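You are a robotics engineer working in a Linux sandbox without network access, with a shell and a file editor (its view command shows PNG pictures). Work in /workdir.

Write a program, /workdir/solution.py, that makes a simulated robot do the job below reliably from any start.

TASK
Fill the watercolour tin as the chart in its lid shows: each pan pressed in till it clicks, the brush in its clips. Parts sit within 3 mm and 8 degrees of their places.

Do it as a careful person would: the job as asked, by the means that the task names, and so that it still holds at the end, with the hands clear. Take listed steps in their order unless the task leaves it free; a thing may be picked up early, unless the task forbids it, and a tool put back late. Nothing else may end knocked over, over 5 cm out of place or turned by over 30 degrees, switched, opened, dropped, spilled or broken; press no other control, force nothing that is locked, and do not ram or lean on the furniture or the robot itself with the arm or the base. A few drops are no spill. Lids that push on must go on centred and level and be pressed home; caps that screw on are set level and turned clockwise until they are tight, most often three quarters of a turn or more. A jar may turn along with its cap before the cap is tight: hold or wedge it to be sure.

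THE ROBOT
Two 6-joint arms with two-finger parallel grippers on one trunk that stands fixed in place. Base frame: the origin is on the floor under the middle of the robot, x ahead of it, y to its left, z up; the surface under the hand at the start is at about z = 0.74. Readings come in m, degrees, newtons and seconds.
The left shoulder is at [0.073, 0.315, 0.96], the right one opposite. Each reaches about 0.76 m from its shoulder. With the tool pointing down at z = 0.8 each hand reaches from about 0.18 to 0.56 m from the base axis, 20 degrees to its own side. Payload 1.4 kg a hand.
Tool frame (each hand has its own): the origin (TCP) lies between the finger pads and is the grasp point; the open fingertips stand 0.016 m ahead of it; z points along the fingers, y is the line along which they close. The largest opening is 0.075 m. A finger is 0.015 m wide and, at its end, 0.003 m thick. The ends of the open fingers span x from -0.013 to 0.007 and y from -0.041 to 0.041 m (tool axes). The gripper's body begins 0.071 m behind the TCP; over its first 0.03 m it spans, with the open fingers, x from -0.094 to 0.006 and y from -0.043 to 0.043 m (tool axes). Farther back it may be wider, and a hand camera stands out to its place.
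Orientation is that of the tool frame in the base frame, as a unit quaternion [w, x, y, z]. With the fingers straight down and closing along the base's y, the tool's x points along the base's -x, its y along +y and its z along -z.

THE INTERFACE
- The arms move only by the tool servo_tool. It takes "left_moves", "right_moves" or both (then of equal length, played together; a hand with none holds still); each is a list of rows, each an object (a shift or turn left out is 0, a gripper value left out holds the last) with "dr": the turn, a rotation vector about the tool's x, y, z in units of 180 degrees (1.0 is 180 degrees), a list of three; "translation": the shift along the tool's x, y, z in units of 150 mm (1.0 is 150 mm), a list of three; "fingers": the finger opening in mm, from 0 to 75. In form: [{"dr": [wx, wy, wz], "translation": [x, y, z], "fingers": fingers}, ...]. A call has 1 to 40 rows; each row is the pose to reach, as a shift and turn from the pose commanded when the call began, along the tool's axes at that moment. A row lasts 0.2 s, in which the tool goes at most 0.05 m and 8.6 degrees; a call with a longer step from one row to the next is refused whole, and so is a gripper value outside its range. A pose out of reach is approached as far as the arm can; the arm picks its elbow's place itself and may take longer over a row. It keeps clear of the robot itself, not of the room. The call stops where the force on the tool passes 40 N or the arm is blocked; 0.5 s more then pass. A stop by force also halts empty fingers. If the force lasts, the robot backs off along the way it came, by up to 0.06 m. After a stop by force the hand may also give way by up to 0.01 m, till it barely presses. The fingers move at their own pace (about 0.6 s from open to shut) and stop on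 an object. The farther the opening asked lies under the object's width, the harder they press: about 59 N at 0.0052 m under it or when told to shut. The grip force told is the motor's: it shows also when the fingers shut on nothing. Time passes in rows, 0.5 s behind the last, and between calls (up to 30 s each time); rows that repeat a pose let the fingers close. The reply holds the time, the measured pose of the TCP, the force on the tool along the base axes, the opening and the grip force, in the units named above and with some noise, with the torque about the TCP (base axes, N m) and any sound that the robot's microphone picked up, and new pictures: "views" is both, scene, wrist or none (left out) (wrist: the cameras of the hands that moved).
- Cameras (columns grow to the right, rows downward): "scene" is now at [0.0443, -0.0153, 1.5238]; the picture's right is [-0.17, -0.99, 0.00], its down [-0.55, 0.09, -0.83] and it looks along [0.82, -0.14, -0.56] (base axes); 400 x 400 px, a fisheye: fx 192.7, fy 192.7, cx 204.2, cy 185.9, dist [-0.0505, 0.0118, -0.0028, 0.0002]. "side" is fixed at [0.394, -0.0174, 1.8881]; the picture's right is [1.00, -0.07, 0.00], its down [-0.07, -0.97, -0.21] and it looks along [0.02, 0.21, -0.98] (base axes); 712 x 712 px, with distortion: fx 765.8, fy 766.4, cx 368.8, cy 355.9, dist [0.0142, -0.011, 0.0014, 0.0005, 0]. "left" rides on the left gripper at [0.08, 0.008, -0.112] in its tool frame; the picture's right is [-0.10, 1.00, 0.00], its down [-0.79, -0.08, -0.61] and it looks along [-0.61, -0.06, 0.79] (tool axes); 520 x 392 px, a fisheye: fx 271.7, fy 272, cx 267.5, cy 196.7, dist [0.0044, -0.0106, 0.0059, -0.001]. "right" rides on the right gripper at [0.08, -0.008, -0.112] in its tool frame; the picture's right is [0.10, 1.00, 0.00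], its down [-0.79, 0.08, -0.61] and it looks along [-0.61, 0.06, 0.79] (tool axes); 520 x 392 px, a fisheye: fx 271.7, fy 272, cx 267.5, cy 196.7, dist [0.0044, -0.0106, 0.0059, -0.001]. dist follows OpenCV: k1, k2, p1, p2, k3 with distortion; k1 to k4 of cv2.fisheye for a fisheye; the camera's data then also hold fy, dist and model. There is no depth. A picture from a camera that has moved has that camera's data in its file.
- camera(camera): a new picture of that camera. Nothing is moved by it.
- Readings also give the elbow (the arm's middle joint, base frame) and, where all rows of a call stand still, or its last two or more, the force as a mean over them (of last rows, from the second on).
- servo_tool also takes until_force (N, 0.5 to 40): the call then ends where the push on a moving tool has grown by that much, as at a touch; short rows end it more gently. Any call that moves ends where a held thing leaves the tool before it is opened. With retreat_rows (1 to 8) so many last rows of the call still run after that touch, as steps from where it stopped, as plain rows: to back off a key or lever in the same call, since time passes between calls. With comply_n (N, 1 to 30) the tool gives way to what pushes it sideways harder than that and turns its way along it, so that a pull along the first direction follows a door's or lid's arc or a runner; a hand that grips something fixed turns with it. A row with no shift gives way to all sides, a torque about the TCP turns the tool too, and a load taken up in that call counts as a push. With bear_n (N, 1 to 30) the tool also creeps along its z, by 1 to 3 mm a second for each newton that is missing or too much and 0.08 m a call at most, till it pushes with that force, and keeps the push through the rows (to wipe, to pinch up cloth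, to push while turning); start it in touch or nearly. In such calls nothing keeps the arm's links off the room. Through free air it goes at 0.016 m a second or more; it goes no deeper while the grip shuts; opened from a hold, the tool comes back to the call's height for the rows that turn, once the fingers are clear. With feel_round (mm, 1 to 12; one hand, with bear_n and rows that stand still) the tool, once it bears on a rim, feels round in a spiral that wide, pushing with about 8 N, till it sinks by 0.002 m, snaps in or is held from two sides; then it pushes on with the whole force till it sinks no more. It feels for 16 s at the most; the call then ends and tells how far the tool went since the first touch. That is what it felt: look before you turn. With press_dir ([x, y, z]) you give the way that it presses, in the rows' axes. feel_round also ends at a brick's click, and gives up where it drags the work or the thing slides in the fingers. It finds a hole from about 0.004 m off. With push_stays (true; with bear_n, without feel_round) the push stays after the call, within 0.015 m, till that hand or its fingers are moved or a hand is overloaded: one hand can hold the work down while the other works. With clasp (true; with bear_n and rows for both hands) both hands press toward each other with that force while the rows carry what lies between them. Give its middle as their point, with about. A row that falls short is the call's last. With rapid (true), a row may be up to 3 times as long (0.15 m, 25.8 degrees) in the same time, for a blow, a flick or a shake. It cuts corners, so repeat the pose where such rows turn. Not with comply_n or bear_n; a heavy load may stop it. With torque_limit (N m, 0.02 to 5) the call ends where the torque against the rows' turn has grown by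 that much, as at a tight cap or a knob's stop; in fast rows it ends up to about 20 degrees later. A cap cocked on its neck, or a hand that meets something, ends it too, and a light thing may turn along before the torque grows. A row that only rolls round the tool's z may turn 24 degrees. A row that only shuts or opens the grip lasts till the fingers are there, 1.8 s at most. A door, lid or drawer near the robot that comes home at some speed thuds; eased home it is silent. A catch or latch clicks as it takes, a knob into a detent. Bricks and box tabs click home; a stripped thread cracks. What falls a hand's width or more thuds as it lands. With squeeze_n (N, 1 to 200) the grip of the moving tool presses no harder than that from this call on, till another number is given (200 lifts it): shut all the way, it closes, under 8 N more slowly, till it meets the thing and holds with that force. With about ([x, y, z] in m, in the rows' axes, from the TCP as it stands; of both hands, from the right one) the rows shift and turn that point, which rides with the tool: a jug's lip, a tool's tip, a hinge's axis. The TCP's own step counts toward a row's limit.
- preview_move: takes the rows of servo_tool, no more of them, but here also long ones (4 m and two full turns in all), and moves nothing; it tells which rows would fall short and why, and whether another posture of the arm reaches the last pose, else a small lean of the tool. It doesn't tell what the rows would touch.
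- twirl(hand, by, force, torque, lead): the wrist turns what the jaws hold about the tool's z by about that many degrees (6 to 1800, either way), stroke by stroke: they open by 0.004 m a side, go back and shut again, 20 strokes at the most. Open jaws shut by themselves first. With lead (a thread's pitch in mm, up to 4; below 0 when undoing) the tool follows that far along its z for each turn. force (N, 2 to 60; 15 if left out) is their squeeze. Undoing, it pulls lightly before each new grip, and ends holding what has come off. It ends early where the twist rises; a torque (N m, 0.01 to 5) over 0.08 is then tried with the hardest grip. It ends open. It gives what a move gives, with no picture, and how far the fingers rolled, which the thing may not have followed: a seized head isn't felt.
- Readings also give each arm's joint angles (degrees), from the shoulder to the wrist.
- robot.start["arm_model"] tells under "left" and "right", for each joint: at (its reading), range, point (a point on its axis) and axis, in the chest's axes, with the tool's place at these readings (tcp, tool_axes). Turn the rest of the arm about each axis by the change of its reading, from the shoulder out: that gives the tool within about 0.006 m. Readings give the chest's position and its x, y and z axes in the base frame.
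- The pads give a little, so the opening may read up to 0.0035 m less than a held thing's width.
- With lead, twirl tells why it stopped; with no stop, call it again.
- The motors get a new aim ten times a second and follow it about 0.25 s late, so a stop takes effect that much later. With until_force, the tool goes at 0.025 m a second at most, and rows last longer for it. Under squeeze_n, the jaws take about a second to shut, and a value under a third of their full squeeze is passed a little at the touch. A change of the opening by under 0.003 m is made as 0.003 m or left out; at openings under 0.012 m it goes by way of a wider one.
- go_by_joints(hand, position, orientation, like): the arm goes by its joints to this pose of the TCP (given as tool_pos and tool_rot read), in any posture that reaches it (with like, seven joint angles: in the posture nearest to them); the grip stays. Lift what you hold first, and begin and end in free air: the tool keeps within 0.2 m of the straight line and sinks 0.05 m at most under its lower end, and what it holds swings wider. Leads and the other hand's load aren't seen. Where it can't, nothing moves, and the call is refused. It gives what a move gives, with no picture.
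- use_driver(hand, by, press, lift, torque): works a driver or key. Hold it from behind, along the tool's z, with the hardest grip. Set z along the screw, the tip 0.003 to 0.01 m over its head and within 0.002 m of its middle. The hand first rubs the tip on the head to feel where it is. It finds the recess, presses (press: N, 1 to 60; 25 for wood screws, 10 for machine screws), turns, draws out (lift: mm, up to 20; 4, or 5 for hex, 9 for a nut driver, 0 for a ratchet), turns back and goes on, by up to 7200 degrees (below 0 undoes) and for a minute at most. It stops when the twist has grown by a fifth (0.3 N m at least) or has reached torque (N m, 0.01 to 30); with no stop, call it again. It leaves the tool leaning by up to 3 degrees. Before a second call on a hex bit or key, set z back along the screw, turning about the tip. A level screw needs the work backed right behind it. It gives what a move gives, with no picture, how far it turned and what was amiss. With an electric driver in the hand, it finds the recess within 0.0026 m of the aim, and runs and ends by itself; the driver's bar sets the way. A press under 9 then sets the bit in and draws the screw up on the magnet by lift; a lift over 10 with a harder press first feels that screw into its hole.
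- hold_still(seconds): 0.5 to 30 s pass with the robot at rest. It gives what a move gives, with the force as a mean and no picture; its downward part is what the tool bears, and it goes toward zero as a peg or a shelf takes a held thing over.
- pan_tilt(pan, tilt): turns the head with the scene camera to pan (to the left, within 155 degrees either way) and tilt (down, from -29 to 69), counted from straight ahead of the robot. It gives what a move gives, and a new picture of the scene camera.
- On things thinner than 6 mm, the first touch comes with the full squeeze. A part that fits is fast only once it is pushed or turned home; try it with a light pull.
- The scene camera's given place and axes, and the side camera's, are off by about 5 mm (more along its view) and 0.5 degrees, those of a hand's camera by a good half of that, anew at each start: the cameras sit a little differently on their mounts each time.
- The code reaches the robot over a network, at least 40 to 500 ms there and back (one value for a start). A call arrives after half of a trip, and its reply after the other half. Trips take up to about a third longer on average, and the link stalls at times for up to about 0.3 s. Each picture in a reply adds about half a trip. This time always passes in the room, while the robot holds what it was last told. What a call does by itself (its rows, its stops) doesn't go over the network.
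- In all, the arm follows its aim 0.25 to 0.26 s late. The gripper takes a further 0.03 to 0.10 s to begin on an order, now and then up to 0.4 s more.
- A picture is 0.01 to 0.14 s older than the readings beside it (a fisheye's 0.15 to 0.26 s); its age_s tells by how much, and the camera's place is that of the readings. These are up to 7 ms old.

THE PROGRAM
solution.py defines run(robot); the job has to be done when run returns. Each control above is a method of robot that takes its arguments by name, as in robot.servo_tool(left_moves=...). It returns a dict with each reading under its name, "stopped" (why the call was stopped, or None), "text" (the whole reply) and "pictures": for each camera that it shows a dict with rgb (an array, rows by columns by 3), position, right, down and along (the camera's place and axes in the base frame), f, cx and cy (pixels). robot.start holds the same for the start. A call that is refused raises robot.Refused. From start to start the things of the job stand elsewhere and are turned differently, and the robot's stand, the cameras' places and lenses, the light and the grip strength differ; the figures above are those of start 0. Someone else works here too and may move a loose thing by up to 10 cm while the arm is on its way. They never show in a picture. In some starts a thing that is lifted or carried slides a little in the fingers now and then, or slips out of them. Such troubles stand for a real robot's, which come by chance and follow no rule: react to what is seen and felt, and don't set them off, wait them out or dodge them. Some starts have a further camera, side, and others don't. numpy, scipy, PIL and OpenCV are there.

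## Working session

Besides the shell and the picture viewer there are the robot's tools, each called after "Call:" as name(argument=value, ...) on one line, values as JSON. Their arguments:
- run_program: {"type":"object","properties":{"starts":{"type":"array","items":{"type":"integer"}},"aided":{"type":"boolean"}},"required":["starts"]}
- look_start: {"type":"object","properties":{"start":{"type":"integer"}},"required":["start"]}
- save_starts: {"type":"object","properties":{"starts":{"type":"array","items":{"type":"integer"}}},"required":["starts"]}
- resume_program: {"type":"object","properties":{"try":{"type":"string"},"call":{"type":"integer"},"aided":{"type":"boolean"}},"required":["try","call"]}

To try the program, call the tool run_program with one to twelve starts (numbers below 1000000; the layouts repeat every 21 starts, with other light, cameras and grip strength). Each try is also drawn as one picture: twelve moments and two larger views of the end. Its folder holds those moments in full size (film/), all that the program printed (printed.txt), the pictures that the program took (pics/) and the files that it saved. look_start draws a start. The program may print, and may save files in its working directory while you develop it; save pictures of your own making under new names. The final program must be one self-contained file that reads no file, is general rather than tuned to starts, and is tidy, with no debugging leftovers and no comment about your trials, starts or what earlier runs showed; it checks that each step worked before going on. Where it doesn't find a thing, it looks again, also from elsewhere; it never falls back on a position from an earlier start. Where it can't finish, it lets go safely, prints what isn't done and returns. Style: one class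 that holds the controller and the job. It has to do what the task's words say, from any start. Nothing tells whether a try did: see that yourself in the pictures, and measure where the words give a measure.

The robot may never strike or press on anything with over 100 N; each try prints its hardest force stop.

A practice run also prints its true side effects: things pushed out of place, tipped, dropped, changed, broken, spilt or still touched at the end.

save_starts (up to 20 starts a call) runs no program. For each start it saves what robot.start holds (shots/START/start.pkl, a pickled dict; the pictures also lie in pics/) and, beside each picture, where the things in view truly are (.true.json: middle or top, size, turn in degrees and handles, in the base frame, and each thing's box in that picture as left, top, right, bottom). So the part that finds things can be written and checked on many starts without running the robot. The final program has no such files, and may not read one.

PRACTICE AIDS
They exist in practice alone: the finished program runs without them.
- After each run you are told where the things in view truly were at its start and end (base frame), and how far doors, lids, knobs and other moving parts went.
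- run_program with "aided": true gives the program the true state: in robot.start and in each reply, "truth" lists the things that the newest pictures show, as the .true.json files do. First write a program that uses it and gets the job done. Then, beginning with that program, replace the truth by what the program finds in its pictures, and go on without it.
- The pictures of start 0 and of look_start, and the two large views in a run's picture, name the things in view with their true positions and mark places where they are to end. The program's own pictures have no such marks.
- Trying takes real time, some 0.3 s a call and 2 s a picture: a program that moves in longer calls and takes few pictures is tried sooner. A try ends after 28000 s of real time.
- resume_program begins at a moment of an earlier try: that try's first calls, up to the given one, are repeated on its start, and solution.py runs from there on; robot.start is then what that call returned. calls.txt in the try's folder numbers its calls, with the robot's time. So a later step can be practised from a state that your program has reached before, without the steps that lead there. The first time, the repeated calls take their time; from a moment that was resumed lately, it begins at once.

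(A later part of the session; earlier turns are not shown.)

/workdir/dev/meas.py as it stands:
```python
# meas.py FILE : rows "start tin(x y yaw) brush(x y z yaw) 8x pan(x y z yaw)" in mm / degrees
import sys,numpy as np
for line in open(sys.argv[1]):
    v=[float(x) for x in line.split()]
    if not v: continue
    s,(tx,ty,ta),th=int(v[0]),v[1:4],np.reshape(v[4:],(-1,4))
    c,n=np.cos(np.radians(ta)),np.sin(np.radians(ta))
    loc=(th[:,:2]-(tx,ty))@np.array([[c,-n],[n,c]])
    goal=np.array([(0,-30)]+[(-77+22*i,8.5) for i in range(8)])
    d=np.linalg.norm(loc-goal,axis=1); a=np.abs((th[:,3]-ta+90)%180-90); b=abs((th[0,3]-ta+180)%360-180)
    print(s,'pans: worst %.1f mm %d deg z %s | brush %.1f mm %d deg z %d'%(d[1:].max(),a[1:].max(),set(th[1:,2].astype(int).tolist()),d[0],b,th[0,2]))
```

View /workdir/dev/m2.png

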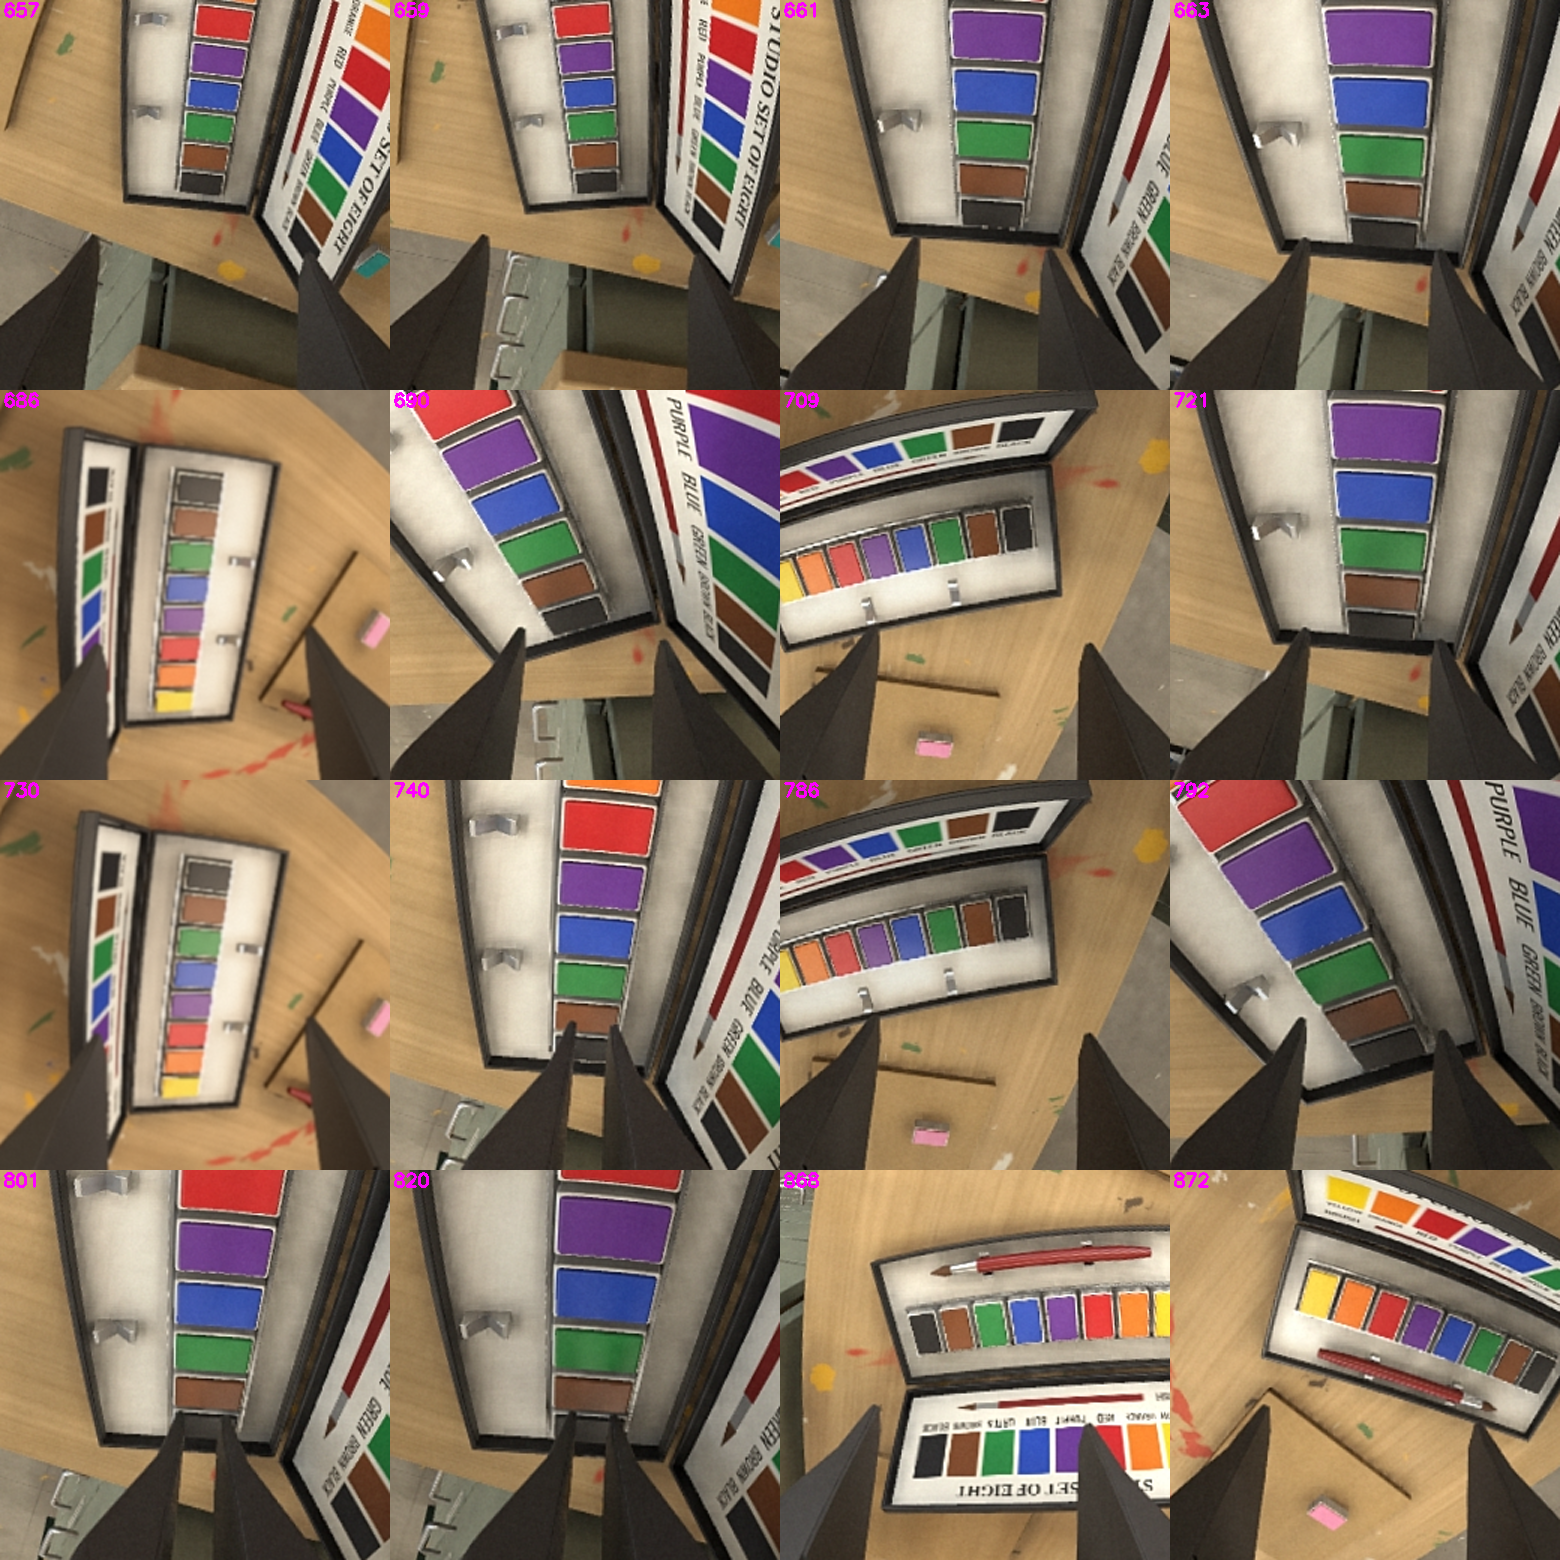

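View /workdir/dev/m1.png

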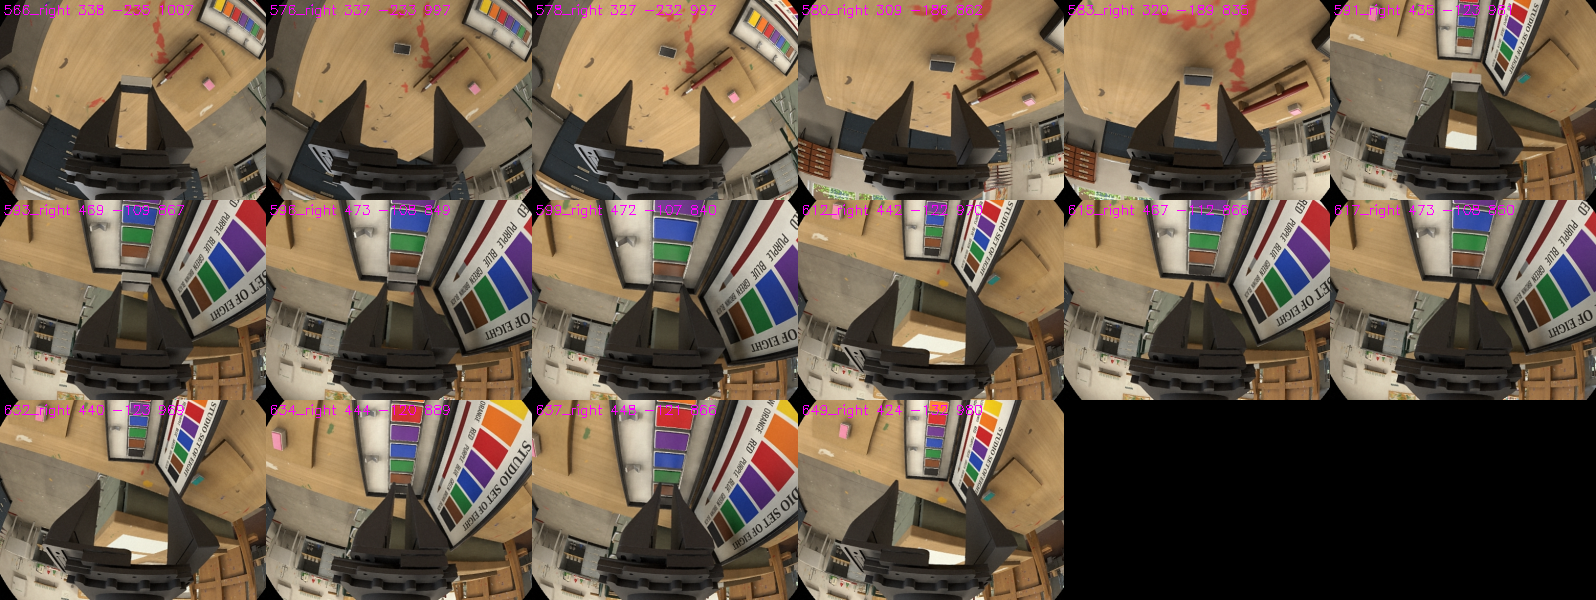

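Call:
run_program(starts=[432,433,434,435,436,437,438,439,440,441])

```text
start 432: the program ran to its end; ended at 1127 s after 415 calls; force stops 0; side effects: none; picture: runs/059_start432/film.png
truly, at the start (base frame, m): watercolour tin middle [0.41, -0.072, 0.746], turned -28.0 degrees; travel brush middle [0.378, -0.288, 0.762], turned -81.0 degrees; gamboge pan middle [0.389, 0.144, 0.754], turned 18.0 degrees; cadmium pan middle [0.459, -0.216, 0.754], turned -80.0 degrees; crimson pan middle [0.448, 0.225, 0.754], turned -57.0 degrees; mauve pan middle [0.49, -0.316, 0.754], turned -131.0 degrees; cobalt pan middle [0.386, 0.079, 0.754], turned -78.0 degrees; viridian pan middle [0.521, 0.23, 0.746], turned 26.0 degrees; umber pan middle [0.416, -0.253, 0.754], turned 9.0 degrees; lampblack pan middle [0.357, 0.235, 0.75], turned -70.0 degrees; watercolour tin lid middle [0.443, -0.01, 0.795], turned to 112.0 degrees (shut 0.0, open 112.0); pan board middle [0.436, 0.155, 0.744], turned -89.0 degrees; turquoise pan middle [0.474, 0.105, 0.754], turned -89.0 degrees; rose pan middle [0.466, -0.254, 0.754], turned -80.0 degrees; brush board middle [0.439, -0.278, 0.751], turned -80.0 degrees; etching paper middle [0.72, 0.09, 0.85], its own corners [[0.645, -0.005, 0.85], [0.795, -0.005, 0.85], [0.795, 0.185, 0.85], [0.645, 0.185, 0.85]], 100% lying open
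truly, at the end (base frame, m): watercolour tin middle [0.41, -0.072, 0.746], turned -28.0 degrees; travel brush middle [0.395, -0.098, 0.752], turned -28.0 degrees; gamboge pan middle [0.346, -0.028, 0.751], turned -28.0 degrees; cadmium pan middle [0.365, -0.039, 0.751], turned 151.0 degrees; crimson pan middle [0.385, -0.049, 0.751], turned -28.0 degrees; mauve pan middle [0.404, -0.059, 0.751], turned 152.0 degrees; cobalt pan middle [0.423, -0.07, 0.751], turned -29.0 degrees; viridian pan middle [0.443, -0.08, 0.751], turned -28.0 degrees; umber pan middle [0.462, -0.09, 0.751], turned -28.0 degrees; lampblack pan middle [0.482, -0.101, 0.751], turned -28.0 degrees; brush board middle [0.44, -0.277, 0.751], turned -80.0 degrees; rose pan middle [0.466, -0.254, 0.754], turned -80.0 degrees; pan board middle [0.435, 0.154, 0.744], turned -88.0 degrees
truly, parts that move: watercolour tin lid turns from 0 (shut) to 112 (open) degrees: 112 at the start, 112 to 112 on the way, 112 at the end
The tin is filled.

start 433: the program ran to its end; ended at 1969 s after 720 calls; force stops 0; side effects: none; picture: runs/059_start433/film.png
truly, at the start (base frame, m): watercolour tin middle [0.498, -0.006, 0.746], turned 43.0 degrees; travel brush middle [0.426, -0.22, 0.762], turned -90.0 degrees; gamboge pan middle [0.394, 0.139, 0.749], turned 160.0 degrees; cadmium pan middle [0.465, -0.288, 0.754], turned 172.0 degrees; crimson pan middle [0.45, 0.25, 0.754], turned 149.0 degrees; mauve pan middle [0.473, -0.149, 0.754], turned 54.0 degrees; cobalt pan middle [0.464, 0.201, 0.754], turned 57.0 degrees; viridian pan middle [0.577, 0.241, 0.749], turned 10.0 degrees; umber pan middle [0.508, -0.313, 0.749], turned -83.0 degrees; lampblack pan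 middle [0.402, 0.26, 0.751], turned -70.0 degrees; watercolour tin lid middle [0.45, 0.046, 0.795], turned to 112.0 degrees (shut 0.0, open 112.0); brush board middle [0.488, -0.22, 0.751], turned -90.0 degrees; rose pan middle [0.518, -0.201, 0.754], turned -90.0 degrees; turquoise pan middle [0.525, 0.15, 0.754], turned -90.0 degrees; pan board middle [0.488, 0.2, 0.744], turned -90.0 degrees
truly, at the end (base frame, m): watercolour tin middle [0.501, -0.006, 0.746], turned 44.0 degrees; travel brush middle [0.521, -0.029, 0.752], turned 44.0 degrees; gamboge pan middle [0.44, -0.054, 0.751], turned -136.0 degrees; cadmium pan middle [0.456, -0.039, 0.751], turned -136.0 degrees; crimson pan middle [0.471, -0.024, 0.751], turned 44.0 degrees; mauve pan middle [0.487, -0.008, 0.751], turned 44.0 degrees; cobalt pan middle [0.503, 0.007, 0.751], turned -136.0 degrees; viridian pan middle [0.519, 0.022, 0.751], turned -136.0 degrees; umber pan middle [0.535, 0.037, 0.751], turned 44.0 degrees; lampblack pan middle [0.551, 0.053, 0.751], turned -136.0 degrees; brush board middle [0.488, -0.22, 0.751], turned -90.0 degrees; pan board middle [0.488, 0.2, 0.744], turned -90.0 degrees; rose pan middle [0.518, -0.201, 0.754], turned -90.0 degrees
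truly, parts that move: watercolour tin lid turns from 0 (shut) to 112 (open) degrees: 112 at the start, 105.6 to 112 on the way, 111.5 at the end; paper table etching paper drawer slides from 0 (shut) to 381 (open) mm: 0 at the start, 0 to 0 on the way, 0 at the end
A step failed: the thing is not where it was
A step failed: the thing is not where it was
The tin is filled.

start 434: the program ran to its end; ended at 1204 s after 419 calls; force stops 0; side effects: none; picture: runs/059_start434/film.png
truly, at the start (base frame, m): watercolour tin middle [0.427, -0.123, 0.746], turned -88.0 degrees; travel brush middle [0.376, -0.32, 0.762], turned -90.0 degrees; gamboge pan middle [0.37, 0.146, 0.754], turned 161.0 degrees; cadmium pan middle [0.505, -0.26, 0.754], turned 99.0 degrees; crimson pan middle [0.449, 0.148, 0.754], turned 33.0 degrees; mauve pan middle [0.41, -0.276, 0.754], turned -162.0 degrees; cobalt pan middle [0.445, 0.037, 0.754], turned -157.0 degrees; viridian pan middle [0.498, 0.182, 0.754], turned -62.0 degrees; umber pan middle [0.419, -0.379, 0.754], turned 147.0 degrees; lampblack pan middle [0.394, 0.055, 0.754], turned 79.0 degrees; rose pan middle [0.468, -0.301, 0.754], turned -90.0 degrees; brush board middle [0.438, -0.32, 0.751], turned -90.0 degrees; watercolour tin lid middle [0.498, -0.12, 0.795], turned to 112.0 degrees (shut 0.0, open 112.0); turquoise pan middle [0.487, 0.063, 0.754], turned -85.0 degrees; pan board middle [0.446, 0.11, 0.744], turned -85.0 degrees; proof book middle [0.74, 0.34, 0.86], turned 8.0 degrees
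truly, at the end (base frame, m): watercolour tin middle [0.427, -0.122, 0.746], turned -88.0 degrees; travel brush middle [0.396, -0.122, 0.752], turned -88.0 degrees; gamboge pan middle [0.432, -0.045, 0.751], turned 92.0 degrees; cadmium pan middle [0.433, -0.067, 0.751], turned -88.0 degrees; crimson pan middle [0.433, -0.089, 0.751], turned -88.0 degrees; mauve pan middle [0.434, -0.111, 0.751], turned 92.0 degrees; cobalt pan middle [0.435, -0.133, 0.751], turned -88.0 degrees; viridian pan middle [0.436, -0.155, 0.751], turned 92.0 degrees; umber pan middle [0.437, -0.177, 0.751], turned 92.0 degrees; lampblack pan middle [0.438, -0.199, 0.751], turned -88.0 degrees; brush board middle [0.439, -0.32, 0.751], turned -90.0 degrees; rose pan middle [0.469, -0.301, 0.754], turned -90.0 degrees
truly, parts that move: watercolour tin lid turns from 0 (shut) to 112 (open) degrees: 112 at the start, 112 to 112 on the way, 112 at the end
A step failed: stopped in row 15 (right hand): the held thing left the tool; the commanded pose is now the measured one
A step failed: the fingers do not hold the thing
The tin is filled.

start 435: the program ran to its end; ended at 1976 s after 687 calls; force stops 0; side effects: none; picture: runs/059_start435/film.png
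truly, at the start (base frame, m): watercolour tin middle [0.51, 0.04, 0.746], turned -178.0 degrees; travel brush middle [0.426, -0.115, 0.762], turned -87.0 degrees; gamboge pan middle [0.562, 0.347, 0.754], turned -149.0 degrees; cadmium pan middle [0.579, -0.109, 0.749], turned 10.0 degrees; crimson pan middle [0.488, 0.303, 0.754], turned -105.0 degrees; mauve pan middle [0.467, -0.104, 0.754], turned -129.0 degrees; cobalt pan middle [0.405, 0.232, 0.746], turned -75.0 degrees; viridian pan middle [0.507, 0.356, 0.754], turned 79.0 degrees; umber pan middle [0.55, -0.157, 0.754], turned -37.0 degrees; lampblack pan middle [0.463, 0.35, 0.754], turned -90.0 degrees; brush board middle [0.488, -0.111, 0.751], turned -87.0 degrees; rose pan middle [0.517, -0.09, 0.754], turned -87.0 degrees; pan board middle [0.5, 0.3, 0.744], turned -90.0 degrees
truly, at the end (base frame, m): watercolour tin middle [0.509, 0.038, 0.746], turned -179.0 degrees; travel brush middle [0.507, 0.068, 0.752], turned -179.0 degrees; gamboge pan middle [0.587, 0.031, 0.751], turned -178.0 degrees; cadmium pan middle [0.565, 0.031, 0.751], turned -178.0 degrees; crimson pan middle [0.543, 0.031, 0.751], turned -178.0 degrees; mauve pan middle [0.521, 0.03, 0.751], turned -179.0 degrees; cobalt pan middle [0.499, 0.03, 0.751], turned 1.0 degrees; viridian pan middle [0.477, 0.029, 0.751], turned -179.0 degrees; umber pan middle [0.455, 0.029, 0.751], turned 0.0 degrees; lampblack pan middle [0.433, 0.029, 0.751], turned 1.0 degrees; pan board middle [0.5, 0.3, 0.744], turned -90.0 degrees; turquoise pan middle [0.537, 0.25, 0.754], turned -90.0 degrees
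truly, parts that move: watercolour tin lid turns from 0 (shut) to 112 (open) degrees: 112 at the start, 110.2 to 112 on the way, 110.4 at the end; paper table etching paper drawer slides from 0 (shut) to 381 (open) mm: 0 at the start, 0 to 0 on the way, 0 at the end
A step failed: the thing is not where it was
A step failed: the thing lies otherwise than it seemed
A step failed: the thing is not where it was
The tin is filled.

start 436: the program ran to its end; ended at 1619 s after 574 calls; force stops 0; side effects: none; picture: runs/059_start436/film.png
truly, at the start (base frame, m): watercolour tin middle [0.512, 0.134, 0.746], turned 16.0 degrees; travel brush middle [0.426, -0.12, 0.762], turned -90.0 degrees; gamboge pan middle [0.43, 0.356, 0.754], turned 170.0 degrees; cadmium pan middle [0.57, -0.034, 0.75], turned -80.0 degrees; crimson pan middle [0.583, 0.373, 0.749], turned -3.0 degrees; mauve pan middle [0.504, -0.042, 0.753], turned -48.0 degrees; cobalt pan middle [0.449, 0.264, 0.754], turned 52.0 degrees; viridian pan middle [0.525, 0.35, 0.754], turned -90.0 degrees; umber pan middle [0.568, -0.148, 0.752], turned -81.0 degrees; lampblack pan middle [0.474, 0.373, 0.754], turned -67.0 degrees; watercolour tin lid middle [0.493, 0.202, 0.795], turned to 112.0 degrees (shut 0.0, open 112.0); pan board middle [0.488, 0.3, 0.744], turned -90.0 degrees; turquoise pan middle [0.525, 0.25, 0.754], turned -90.0 degrees; brush board middle [0.488, -0.12, 0.751], turned -90.0 degrees; rose pan middle [0.518, -0.101, 0.754], turned -90.0 degrees
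truly, at the end (base frame, m): watercolour tin middle [0.508, 0.135, 0.746], turned 16.0 degrees; travel brush middle [0.517, 0.106, 0.752], turned 16.0 degrees; gamboge pan middle [0.432, 0.121, 0.751], turned -164.0 degrees; cadmium pan middle [0.453, 0.128, 0.751], turned 16.0 degrees; crimson pan middle [0.474, 0.134, 0.751], turned 16.0 degrees; mauve pan middle [0.495, 0.14, 0.751], turned -163.0 degrees; cobalt pan middle [0.516, 0.146, 0.751], turned 16.0 degrees; viridian pan middle [0.537, 0.152, 0.751], turned 16.0 degrees; umber pan middle [0.559, 0.158, 0.751], turned 16.0 degrees; lampblack pan middle [0.58, 0.165, 0.751], turned 16.0 degrees; pan board middle [0.488, 0.3, 0.744], turned -90.0 degrees; watercolour tin lid middle [0.488, 0.203, 0.795], turned to 112.0 degrees (shut 0.0, open 112.0); turquoise pan middle [0.525, 0.25, 0.754], turned -90.0 degrees
truly, parts that move: watercolour tin lid turns from 0 (shut) to 112 (open) degrees: 112 at the start, 112 to 112 on the way, 112 at the end; paper table etching paper drawer slides from 0 (shut) to 381 (open) mm: 0 at the start, 0 to 0 on the way, 0 at the end
A step failed: the thing is not where it was
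A step failed: the pan does not go into its well
The tin is filled.

start 437: the program ran to its end; ended at 1018 s after 371 calls; force stops 0; side effects: none; picture: runs/059_start437/film.png
truly, at the start (base frame, m): watercolour tin middle [0.422, -0.008, 0.746], turned 28.0 degrees; travel brush middle [0.426, -0.22, 0.762], turned -90.0 degrees; gamboge pan middle [0.547, 0.256, 0.754], turned 130.0 degrees; cadmium pan middle [0.518, -0.163, 0.754], turned -90.0 degrees; crimson pan middle [0.553, 0.208, 0.754], turned 60.0 degrees; mauve pan middle [0.482, -0.285, 0.754], turned 93.0 degrees; cobalt pan middle [0.408, 0.116, 0.75], turned -153.0 degrees; viridian pan middle [0.468, 0.146, 0.754], turned -129.0 degrees; umber pan middle [0.518, -0.239, 0.754], turned -90.0 degrees; lampblack pan middle [0.424, 0.247, 0.754], turned -62.0 degrees; watercolour tin lid middle [0.389, 0.055, 0.795], turned to 112.0 degrees (shut 0.0, open 112.0); pan board middle [0.488, 0.2, 0.744], turned -90.0 degrees; turquoise pan middle [0.525, 0.15, 0.754], turned -90.0 degrees; brush board middle [0.488, -0.22, 0.751], turned -90.0 degrees; rose pan middle [0.518, -0.201, 0.754], turned -90.0 degrees
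truly, at the end (base frame, m): watercolour tin middle [0.416, -0.008, 0.746], turned 28.0 degrees; travel brush middle [0.429, -0.035, 0.752], turned 28.0 degrees; gamboge pan middle [0.344, -0.038, 0.751], turned -151.0 degrees; cadmium pan middle [0.364, -0.027, 0.751], turned -152.0 degrees; crimson pan middle [0.383, -0.017, 0.751], turned -152.0 degrees; mauve pan middle [0.403, -0.006, 0.751], turned -151.0 degrees; cobalt pan middle [0.422, 0.004, 0.751], turned 28.0 degrees; viridian pan middle [0.441, 0.015, 0.751], turned 28.0 degrees; umber pan middle [0.461, 0.025, 0.751], turned -152.0 degrees; lampblack pan middle [0.48, 0.035, 0.751], turned 28.0 degrees; brush board middle [0.488, -0.22, 0.751], turned -90.0 degrees; pan board middle [0.488, 0.2, 0.744], turned -90.0 degrees; rose pan middle [0.518, -0.201, 0.754], turned -90.0 degrees
truly, parts that move: watercolour tin lid turns from 0 (shut) to 112 (open) degrees: 112 at the start, 112 to 112 on the way, 112 at the end
The tin is filled.

start 438: the program ran to its end; ended at 1313 s after 492 calls; force stops 0; side effects: none; picture: runs/059_start438/film.png
truly, at the start (base frame, m): watercolour tin middle [0.476, -0.028, 0.746], turned 168.0 degrees; travel brush middle [0.476, -0.22, 0.762], turned -90.0 degrees; gamboge pan middle [0.471, 0.196, 0.754], turned 58.0 degrees; cadmium pan middle [0.518, -0.292, 0.754], turned -141.0 degrees; crimson pan middle [0.575, 0.2, 0.754], turned -90.0 degrees; mauve pan middle [0.524, -0.223, 0.754], turned 148.0 degrees; cobalt pan middle [0.479, 0.256, 0.754], turned -100.0 degrees; viridian pan middle [0.622, 0.122, 0.75], turned -60.0 degrees; umber pan middle [0.618, -0.261, 0.752], turned 63.0 degrees; lampblack pan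 middle [0.595, 0.27, 0.754], turned 98.0 degrees; pan board middle [0.538, 0.2, 0.744], turned -90.0 degrees; turquoise pan middle [0.575, 0.15, 0.754], turned -90.0 degrees; watercolour tin lid middle [0.462, -0.097, 0.795], turned to 112.0 degrees (shut 0.0, open 112.0); brush board middle [0.538, -0.22, 0.751], turned -90.0 degrees; rose pan middle [0.568, -0.201, 0.754], turned -90.0 degrees
truly, at the end (base frame, m): watercolour tin middle [0.474, -0.031, 0.746], turned 167.0 degrees; travel brush middle [0.48, -0.001, 0.752], turned 167.0 degrees; gamboge pan middle [0.548, -0.056, 0.751], turned 168.0 degrees; cadmium pan middle [0.526, -0.051, 0.751], turned 168.0 degrees; crimson pan middle [0.505, -0.046, 0.751], turned -13.0 degrees; mauve pan middle [0.483, -0.041, 0.751], turned 168.0 degrees; cobalt pan middle [0.462, -0.036, 0.751], turned 167.0 degrees; viridian pan middle [0.44, -0.031, 0.751], turned -13.0 degrees; umber pan middle [0.419, -0.026, 0.751], turned 167.0 degrees; lampblack pan middle [0.397, -0.021, 0.751], turned 167.0 degrees; brush board middle [0.538, -0.22, 0.751], turned -90.0 degrees
truly, parts that move: watercolour tin lid turns from 0 (shut) to 112 (open) degrees: 112 at the start, 112 to 112 on the way, 112 at the end; paper table etching paper drawer slides from 0 (shut) to 381 (open) mm: 0 at the start, 0 to 0 on the way, 0 at the end
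The tin is filled.

start 439: the program ran to its end; ended at 2235 s after 824 calls; force stops 0; side effects: none; picture: runs/059_start439/film.png
truly, at the start (base frame, m): watercolour tin middle [0.472, -0.022, 0.746], turned -149.0 degrees; travel brush middle [0.476, -0.22, 0.762], turned -90.0 degrees; gamboge pan middle [0.532, 0.139, 0.754], turned 11.0 degrees; cadmium pan middle [0.625, -0.217, 0.751], turned 105.0 degrees; crimson pan middle [0.57, 0.21, 0.754], turned -132.0 degrees; mauve pan middle [0.606, -0.308, 0.746], turned -96.0 degrees; cobalt pan middle [0.466, 0.117, 0.751], turned 120.0 degrees; viridian pan middle [0.465, 0.264, 0.754], turned 7.0 degrees; umber pan middle [0.512, -0.151, 0.754], turned -180.0 degrees; lampblack pan middle [0.569, 0.287, 0.746], turned 91.0 degrees; pan board middle [0.538, 0.2, 0.744], turned -90.0 degrees; watercolour tin lid middle [0.508, -0.083, 0.795], turned to 112.0 degrees (shut 0.0, open 112.0); turquoise pan middle [0.575, 0.15, 0.754], turned -90.0 degrees; brush board middle [0.538, -0.22, 0.751], turned -90.0 degrees; rose pan middle [0.568, -0.201, 0.754], turned -90.0 degrees
truly, at the end (base frame, m): watercolour tin middle [0.472, -0.022, 0.746], turned -149.0 degrees; travel brush middle [0.456, 0.004, 0.752], turned -149.0 degrees; gamboge pan middle [0.543, 0.01, 0.751], turned 31.0 degrees; cadmium pan middle [0.524, -0.001, 0.751], turned 31.0 degrees; crimson pan middle [0.505, -0.012, 0.751], turned 31.0 degrees; mauve pan middle [0.486, -0.023, 0.751], turned 30.0 degrees; cobalt pan middle [0.467, -0.034, 0.751], turned -150.0 degrees; viridian pan middle [0.448, -0.046, 0.751], turned 30.0 degrees; umber pan middle [0.429, -0.057, 0.751], turned 31.0 degrees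; lampblack pan middle [0.41, -0.068, 0.751], turned -149.0 degrees; brush board middle [0.543, -0.215, 0.751], turned -87.0 degrees
truly, parts that move: watercolour tin lid turns from 0 (shut) to 112 (open) degrees: 112 at the start, 111.4 to 112 on the way, 112 at the end; paper table etching paper drawer slides from 0 (shut) to 381 (open) mm: 0 at the start, 0 to 0 on the way, 0 at the end
A step failed: the pan does not go into its well
A step failed: the pan does not go into its well
A step failed: the pan does not go into its well
A step failed: the pan does not go into its well
The tin is filled.

start 440: the program ran to its end; ended at 1988 s after 664 calls; force stops 0; side effects: none; picture: runs/059_start440/film.png
truly, at the start (base frame, m): watercolour tin middle [0.49, -0.064, 0.746], turned -124.0 degrees; travel brush middle [0.477, -0.269, 0.762], turned -90.0 degrees; gamboge pan middle [0.616, 0.168, 0.753], turned -61.0 degrees; cadmium pan middle [0.624, -0.289, 0.75], turned -17.0 degrees; crimson pan middle [0.552, 0.173, 0.754], turned 140.0 degrees; mauve pan middle [0.544, -0.291, 0.754], turned 130.0 degrees; cobalt pan middle [0.526, 0.091, 0.754], turned -64.0 degrees; viridian pan middle [0.604, 0.221, 0.754], turned -13.0 degrees; umber pan middle [0.522, -0.343, 0.754], turned -174.0 degrees; lampblack pan middle [0.465, 0.089, 0.754], turned 89.0 degrees; watercolour tin lid middle [0.549, -0.103, 0.795], turned to 112.0 degrees (shut 0.0, open 112.0); brush board middle [0.539, -0.269, 0.751], turned -89.0 degrees; rose pan middle [0.569, -0.249, 0.754], turned -89.0 degrees; turquoise pan middle [0.575, 0.1, 0.754], turned -90.0 degrees; pan board middle [0.538, 0.15, 0.744], turned -90.0 degrees
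truly, at the end (base frame, m): watercolour tin middle [0.492, -0.065, 0.746], turned -123.0 degrees; travel brush middle [0.467, -0.047, 0.752], turned -123.0 degrees; gamboge pan middle [0.541, -0.005, 0.751], turned -123.0 degrees; cadmium pan middle [0.529, -0.023, 0.751], turned 56.0 degrees; crimson pan middle [0.517, -0.041, 0.751], turned -123.0 degrees; mauve pan middle [0.505, -0.06, 0.751], turned -123.0 degrees; cobalt pan middle [0.493, -0.078, 0.751], turned -124.0 degrees; viridian pan middle [0.48, -0.097, 0.751], turned 57.0 degrees; umber pan middle [0.468, -0.115, 0.751], turned -123.0 degrees; lampblack pan middle [0.456, -0.133, 0.751], turned 57.0 degrees; brush board middle [0.539, -0.269, 0.751], turned -89.0 degrees
truly, parts that move: watercolour tin lid turns from 0 (shut) to 112 (open) degrees: 112 at the start, 112 to 112 on the way, 112 at the end; paper table etching paper drawer slides from 0 (shut) to 381 (open) mm: 0 at the start, 0 to 0 on the way, 0 at the end
A step failed: the pan does not go into its well
A step failed: the pan does not go into its well
The tin is filled.

start 441: the program ran to its end; ended at 1752 s after 593 calls; force stops 0; side effects: none; picture: runs/059_start441/film.png
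truly, at the start (base frame, m): watercolour tin middle [0.527, 0.088, 0.746], turned -85.0 degrees; travel brush middle [0.476, -0.12, 0.762], turned -90.0 degrees; gamboge pan middle [0.467, 0.23, 0.754], turned -91.0 degrees; cadmium pan middle [0.622, -0.039, 0.746], turned 25.0 degrees; crimson pan middle [0.606, 0.304, 0.754], turned 168.0 degrees; mauve pan middle [0.61, -0.154, 0.754], turned -4.0 degrees; cobalt pan middle [0.453, 0.346, 0.751], turned 128.0 degrees; viridian pan middle [0.546, 0.358, 0.754], turned 85.0 degrees; umber pan middle [0.517, -0.163, 0.754], turned 36.0 degrees; lampblack pan middle [0.525, 0.258, 0.754], turned -85.0 degrees; pan board middle [0.538, 0.3, 0.744], turned -90.0 degrees; turquoise pan middle [0.575, 0.25, 0.754], turned -90.0 degrees; watercolour tin lid middle [0.597, 0.094, 0.795], turned to 112.0 degrees (shut 0.0, open 112.0); brush board middle [0.538, -0.12, 0.751], turned -90.0 degrees; rose pan middle [0.568, -0.101, 0.754], turned -90.0 degrees
truly, at the end (base frame, m): watercolour tin middle [0.527, 0.089, 0.746], turned -85.0 degrees; travel brush middle [0.497, 0.089, 0.752], turned -85.0 degrees; gamboge pan middle [0.529, 0.166, 0.751], turned -85.0 degrees; cadmium pan middle [0.53, 0.144, 0.751], turned -85.0 degrees; crimson pan middle [0.532, 0.122, 0.751], turned 95.0 degrees; mauve pan middle [0.534, 0.101, 0.751], turned -85.0 degrees; cobalt pan middle [0.536, 0.079, 0.751], turned -86.0 degrees; viridian pan middle [0.537, 0.057, 0.751], turned -86.0 degrees; umber pan middle [0.539, 0.035, 0.751], turned -85.0 degrees; lampblack pan middle [0.541, 0.013, 0.751], turned -86.0 degrees; pan board middle [0.542, 0.298, 0.744], turned -91.0 degrees
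truly, parts that move: watercolour tin lid turns from 0 (shut) to 112 (open) degrees: 112 at the start, 112 to 112 on the way, 112 at the end
A step failed: the fingers do not hold the thing
The tin is filled.
```

```bash
cd /workdir; cmp solution.py runs/059_start441/solution.py && cmp solution.py runs/058_start421/solution.py && echo "same program in both batches"; cat > dev/t059.txt <<'E'
432 410 -72 -28 395 -98 752 -28 346 -28 751 -28 365 -39 751 151 385 -49 751 -28 404 -59 751 152 423 -70 751 -29 443 -80 751 -28 462 -90 751 -28 482 -101 751 -28
433 501 -6 44 521 -29 752 44 440 -54 751 -136 456 -39 751 -136 471 -24 751 44 487 -8 751 44 503 7 751 -136 519 22 751 -136 535 37 751 44 551 53 751 -136
434 427 -122 -88 396 -122 752 -88 432 -45 751 92 433 -67 751 -88 433 -89 751 -88 434 -111 751 92 435 -133 751 -88 436 -155 751 92 437 -177 751 92 438 -199 751 -88
435 509 38 -179 507 68 752 -179 587 31 751 -178 565 31 751 -178 543 31 751 -178 521 30 751 -179 499 30 751 1 477 29 751 -179 455 29 751 0 433 29 751 1
436 508 135 16 517 106 752 16 432 121 751 -164 453 128 751 16 474 134 751 16 495 140 751 -163 516 146 751 16 537 152 751 16 559 158 751 16 580 165 751 16
437 416 -8 28 429 -35 752 28 344 -38 751 -151 364 -27 751 -152 383 -17 751 -152 403 -6 751 -151 422 4 751 28 441 15 751 28 461 25 751 -152 480 35 751 28
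438 474 -31 167 480 -1 752 167 548 -56 751 168 526 -51 751 168 505 -46 751 -13 483 -41 751 168 462 -36 751 167 440 -31 751 -13 419 -26 751 167 397 -21 751 167
439 472 -22 -149 456 4 752 -149 543 10 751 31 524 -1 751 31 505 -12 751 31 486 -23 751 30 467 -34 751 -150 448 -46 751 30 429 -57 751 31 410 -68 751 -149
440 492 -65 -123 467 -47 752 -123 541 -5 751 -123 529 -23 751 56 517 -41 751 -123 505 -60 751 -123 493 -78 751 -124 480 -97 751 57 468 -115 751 -123 456 -133 751 57
441 527 89 -85 497 89 752 -85 529 166 751 -85 530 144 751 -85 532 122 751 95 534 101 751 -85 536 79 751 -86 537 57 751 -86 539 35 751 -85 541 13 751 -86
E
python dev/meas.py dev/t059.txt
echo ---; grep -n -E "open\(|import |np\.load|pickle|truth|imwrite|print\(" solution.py
echo ---; grep -n -i -E "#.*(start [0-9]|trial|run [0-9]|debug|todo|earlier run)" solution.py; grep -n "^class \|^def run" solution.py; awk 'length>135' solution.py | wc -l
python - <<'E'
import ast,re
src=open('/workdir/solution.py').read(); t=ast.parse(src)
names=[n.name for n in ast.walk(t) if isinstance(n,(ast.FunctionDef,ast.ClassDef))]
for n in t.body:
    if isinstance(n,ast.Assign):
        names+=[x.id for tg in n.targets for x in ast.walk(tg) if isinstance(x,ast.Name)]
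print('unused:',[n for n in names if len(re.findall(r'\b'+n+r'\b',src))<2 and n!='__init__'])
E
cat runs/058_start4*/printed.txt runs/059_start4*/printed.txt | cut -c1-90 | sort | uniq -c | sort -rn
```

```text
same program in both batches
432 pans: worst 0.8 mm 1 deg z {751} | brush 1.0 mm 0 deg z 752
433 pans: worst 1.4 mm 0 deg z {751} | brush 1.6 mm 0 deg z 752
434 pans: worst 1.4 mm 0 deg z {751} | brush 1.5 mm 0 deg z 752
435 pans: worst 1.3 mm 1 deg z {751} | brush 1.5 mm 0 deg z 752
436 pans: worst 1.0 mm 1 deg z {751} | brush 0.7 mm 0 deg z 752
437 pans: worst 1.4 mm 1 deg z {751} | brush 1.2 mm 0 deg z 752
438 pans: worst 1.1 mm 1 deg z {751} | brush 1.1 mm 0 deg z 752
439 pans: worst 1.0 mm 1 deg z {751} | brush 0.6 mm 0 deg z 752
440 pans: worst 1.7 mm 1 deg z {751} | brush 1.7 mm 0 deg z 752
441 pans: worst 1.4 mm 1 deg z {751} | brush 2.6 mm 0 deg z 752
---
7:from copy import copy
8:from types import SimpleNamespace
10:import cv2
11:import numpy as np
12:from scipy.optimize import linear_sum_assignment
13:from scipy.spatial.transform import Rotation
2068:            print("A step failed:", trouble)
2091:        print("Not in place: " + ", ".join(missing) if missing else "The tin is filled.")
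---
1059:class Job:
2094:def run(robot):
3
unused: []
     21 The tin is filled.
     18 A step failed: the thing is not where it was
     12 A step failed: the pan does not go into its well
      3 A step failed: the thing lies otherwise than it seemed
      2 A step failed: there is no way to take the thing to its place
      2 A step failed: the fingers do not hold the thing
      2 A step failed: stopped in row 5 (right hand): the arm was blocked; the commanded pose is n
      1 A step failed: the thing is not where it was, or has another colour
      1 A step failed: stopped in row 15 (right hand): the held thing left the tool; the commanded
      1 A step failed: stopped in row 1 (right hand): the force on the tool passed its limit at 40
```

```bash
cd /workdir/dev; python - <<'E'
import glob,cv2,numpy as np
ims=[]
for d in sorted(glob.glob('/workdir/runs/05[89]_start4*')):
    fs=sorted((int(f.split('/')[-1].split('_')[0]),f) for f in glob.glob(d+'/pics/*.png'))
    # of the last three views take the one with most saturated paint near the middle
    best=None
    for n,f in fs[-3:]:
        im=cv2.imread(f); h=cv2.cvtColor(im,cv2.COLOR_BGR2HSV)
        red=(((h[...,0]>95)&(h[...,0]<150))&(h[...,1]>110)&(h[...,2]>50))[:240].sum()
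        if best is None or red>best[0]: best=(red,im)
    im=cv2.resize(best[1][0:250,95:425],(330,250)); cv2.putText(im,d[-3:],(3,18),0,.7,(255,0,255),2); ims.append(im)
while len(ims)%5: ims.append(np.zeros_like(ims[0]))
cv2.imwrite('m2.png',np.vstack([np.hstack(ims[i:i+5]) for i in range(0,len(ims),5)]))
E
```

```text
(no output)
```

View /workdir/dev/m2.png

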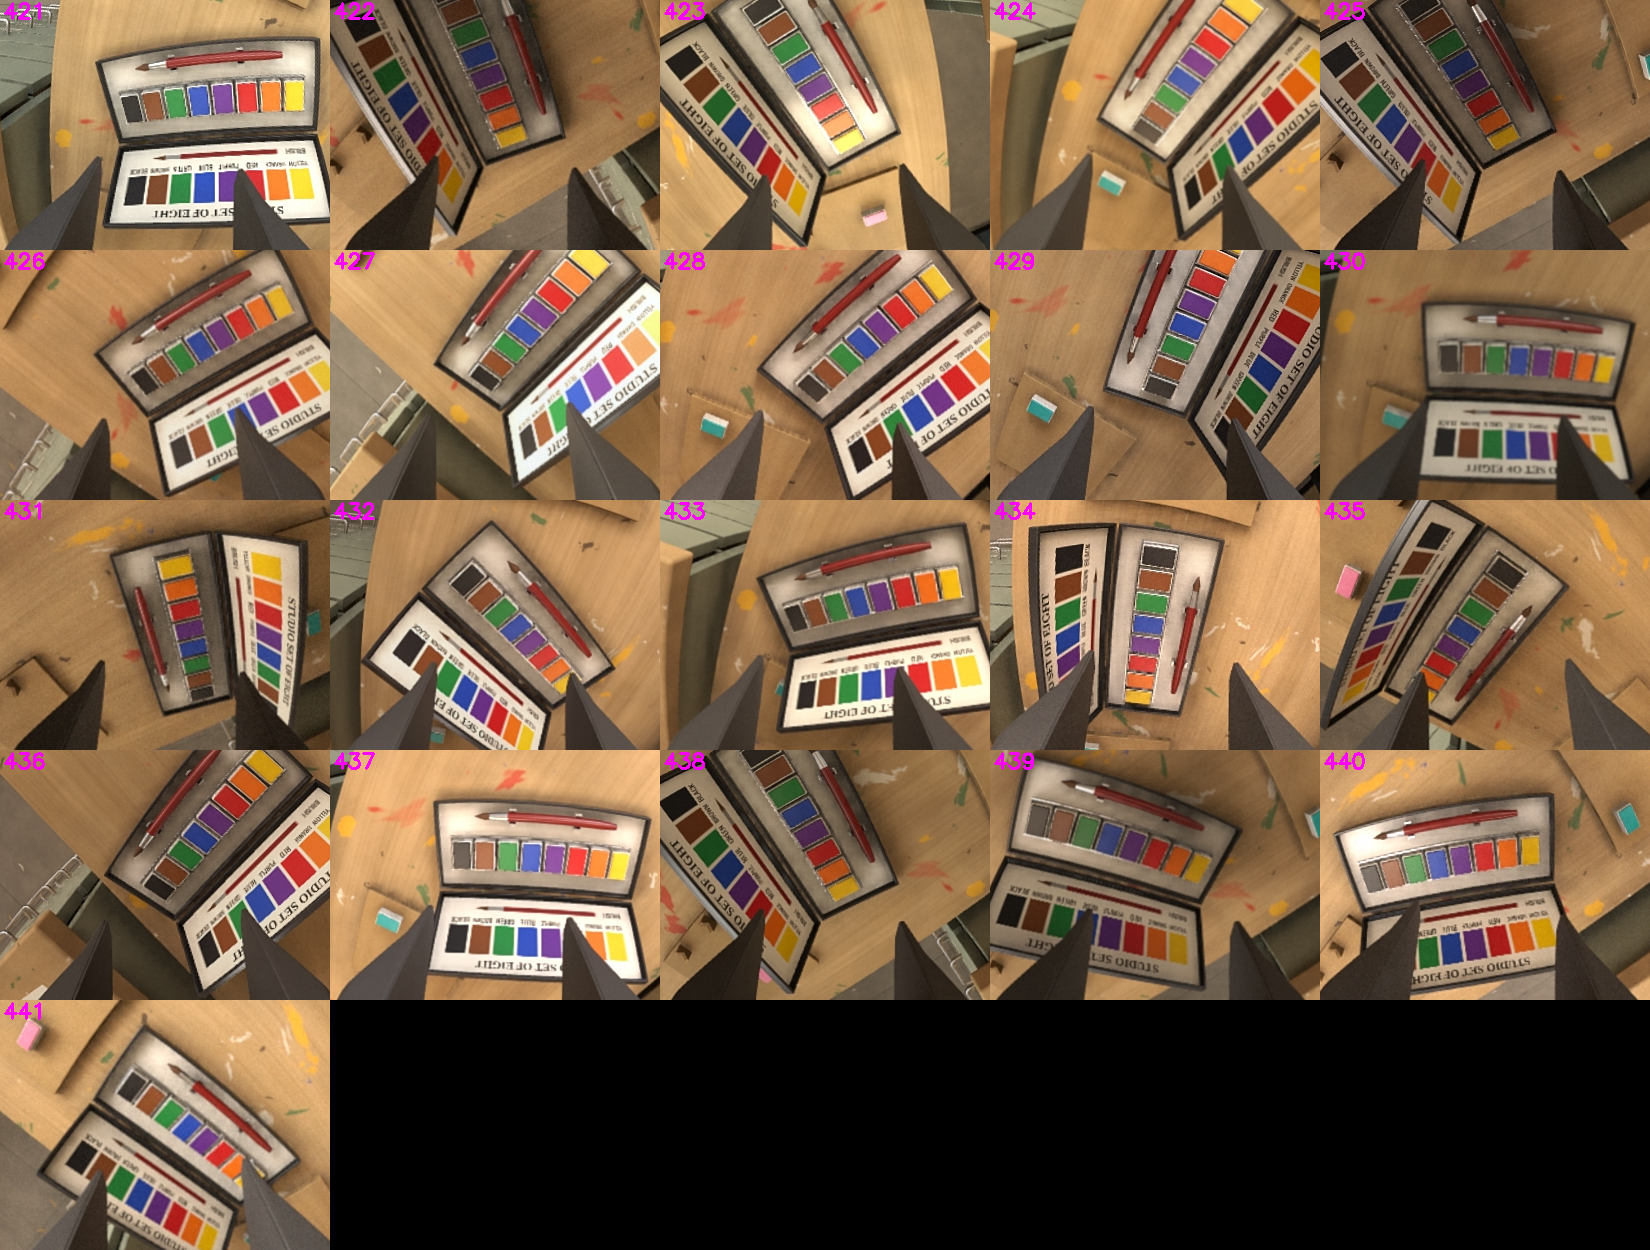

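```bash
cd /workdir/dev; python pm.py 059_start441 0 9999 160 1; cp m1.png m2.png; python pm.py 059_start434 0 9999 160 1; python -c "
import cv2;print(cv2.imread('m1.png').shape,cv2.imread('m2.png').shape)"; cat pv.py; grep -n "def track_brush" -A32 p3.py
```

```text
(1440, 1600, 3) (1680, 1600, 3)
import json,cv2,numpy as np
from p4 import *
def pview(f):
    p=json.load(open(f[:-3]+'json')); p['rgb']=cv2.imread(f)[...,::-1].copy()
    R=Rotation.from_matrix(np.array([p['right'],p['down'],p['along']]).T).as_matrix()
    return make_view(p,frame(R,p['position']))
def labels(v):
    return np.clip(SHADES,0,255).astype(np.uint8)[v.odds.argmax(-1)]*(v.odds.max(-1,keepdims=True)>100)
def xya(T): return (round(T[0,3],3),round(T[1,3],3),round(np.arctan2(T[1,0],T[0,0])/DEG))
459:def track_brush(view, guess, spread):
460-    """Fit the red handle's outline. Gives the pose (x to the tip), and the numbers of side points and ends that fit."""
461-    image = cv2.GaussianBlur(view.rgb @ (view.gain * np.float32([1, -1.35, 0])) + 100, (0, 0), 0.7)
462-    start = pose = inverse(view.pose) @ guess
463-    along = np.linspace(-0.062, FERRULE - 0.003, 25)
464-    radius = np.interp(along, (-0.066, -0.048), (0.0028, 0.0042))
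465-    for reach in (8, 5, 3, 2, 1.5):
466-        eye = place(inverse(pose))
467-        near = unit(eye * (0, 1, 1))
468-        side, x = np.cross((1, 0, 0), near), np.eye(3)[0]
469-        edges = [(a * x + s * r * side, x, -s * side) for a, r in zip(along, radius) for s in (-1, 1)]
470-        for s in (-0.001, 0, 0.001):
471-            edges += [(-0.066 * x + np.sign(eye[0] + 0.066) * 0.0027 * near + s * side, side, x),
472-                      (FERRULE * x + 0.004 * near + s * side, side, -x)]
473-        edges = np.array(edges).transpose(1, 0, 2)
474-        uv, normals = edge_normals(view, pose, edges)
475-        offset, contrast = find_edges(image, uv, normals, reach)
476-        clear = in_sight(view, uv + 2 * normals) & in_sight(view, uv - 2 * normals) & (contrast > 0.04)
477-
478-        def residuals(step):
479-            moved = pixels(view, apply(pose @ twist(step), edges[0])) - uv
480-            return ((moved * normals).sum(-1) - offset) * clear
481-
482-        step, _ = least_squares(residuals, [1e-4] * 3 + [1e-5] * 3, spread, untwist(inverse(start) @ pose), reach / 2)
483-        good = clear & (np.abs(residuals(step)) < 1.2)
484-        pose = pose @ twist(step)
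485-    return SimpleNamespace(pose=view.pose @ pose, sides=good[:50].sum(), ends=int(good[50::2].any()) + int(good[51::2].any()))
486-
487-
488-def refit_brush(view, pose):
489-    """Fit the brush from a pose, at the nearest height at which it can lie."""
490-    line = place(pose) - place(view.pose)
491-    x, y, _ = place(inverse(view.tin) @ pose)
```

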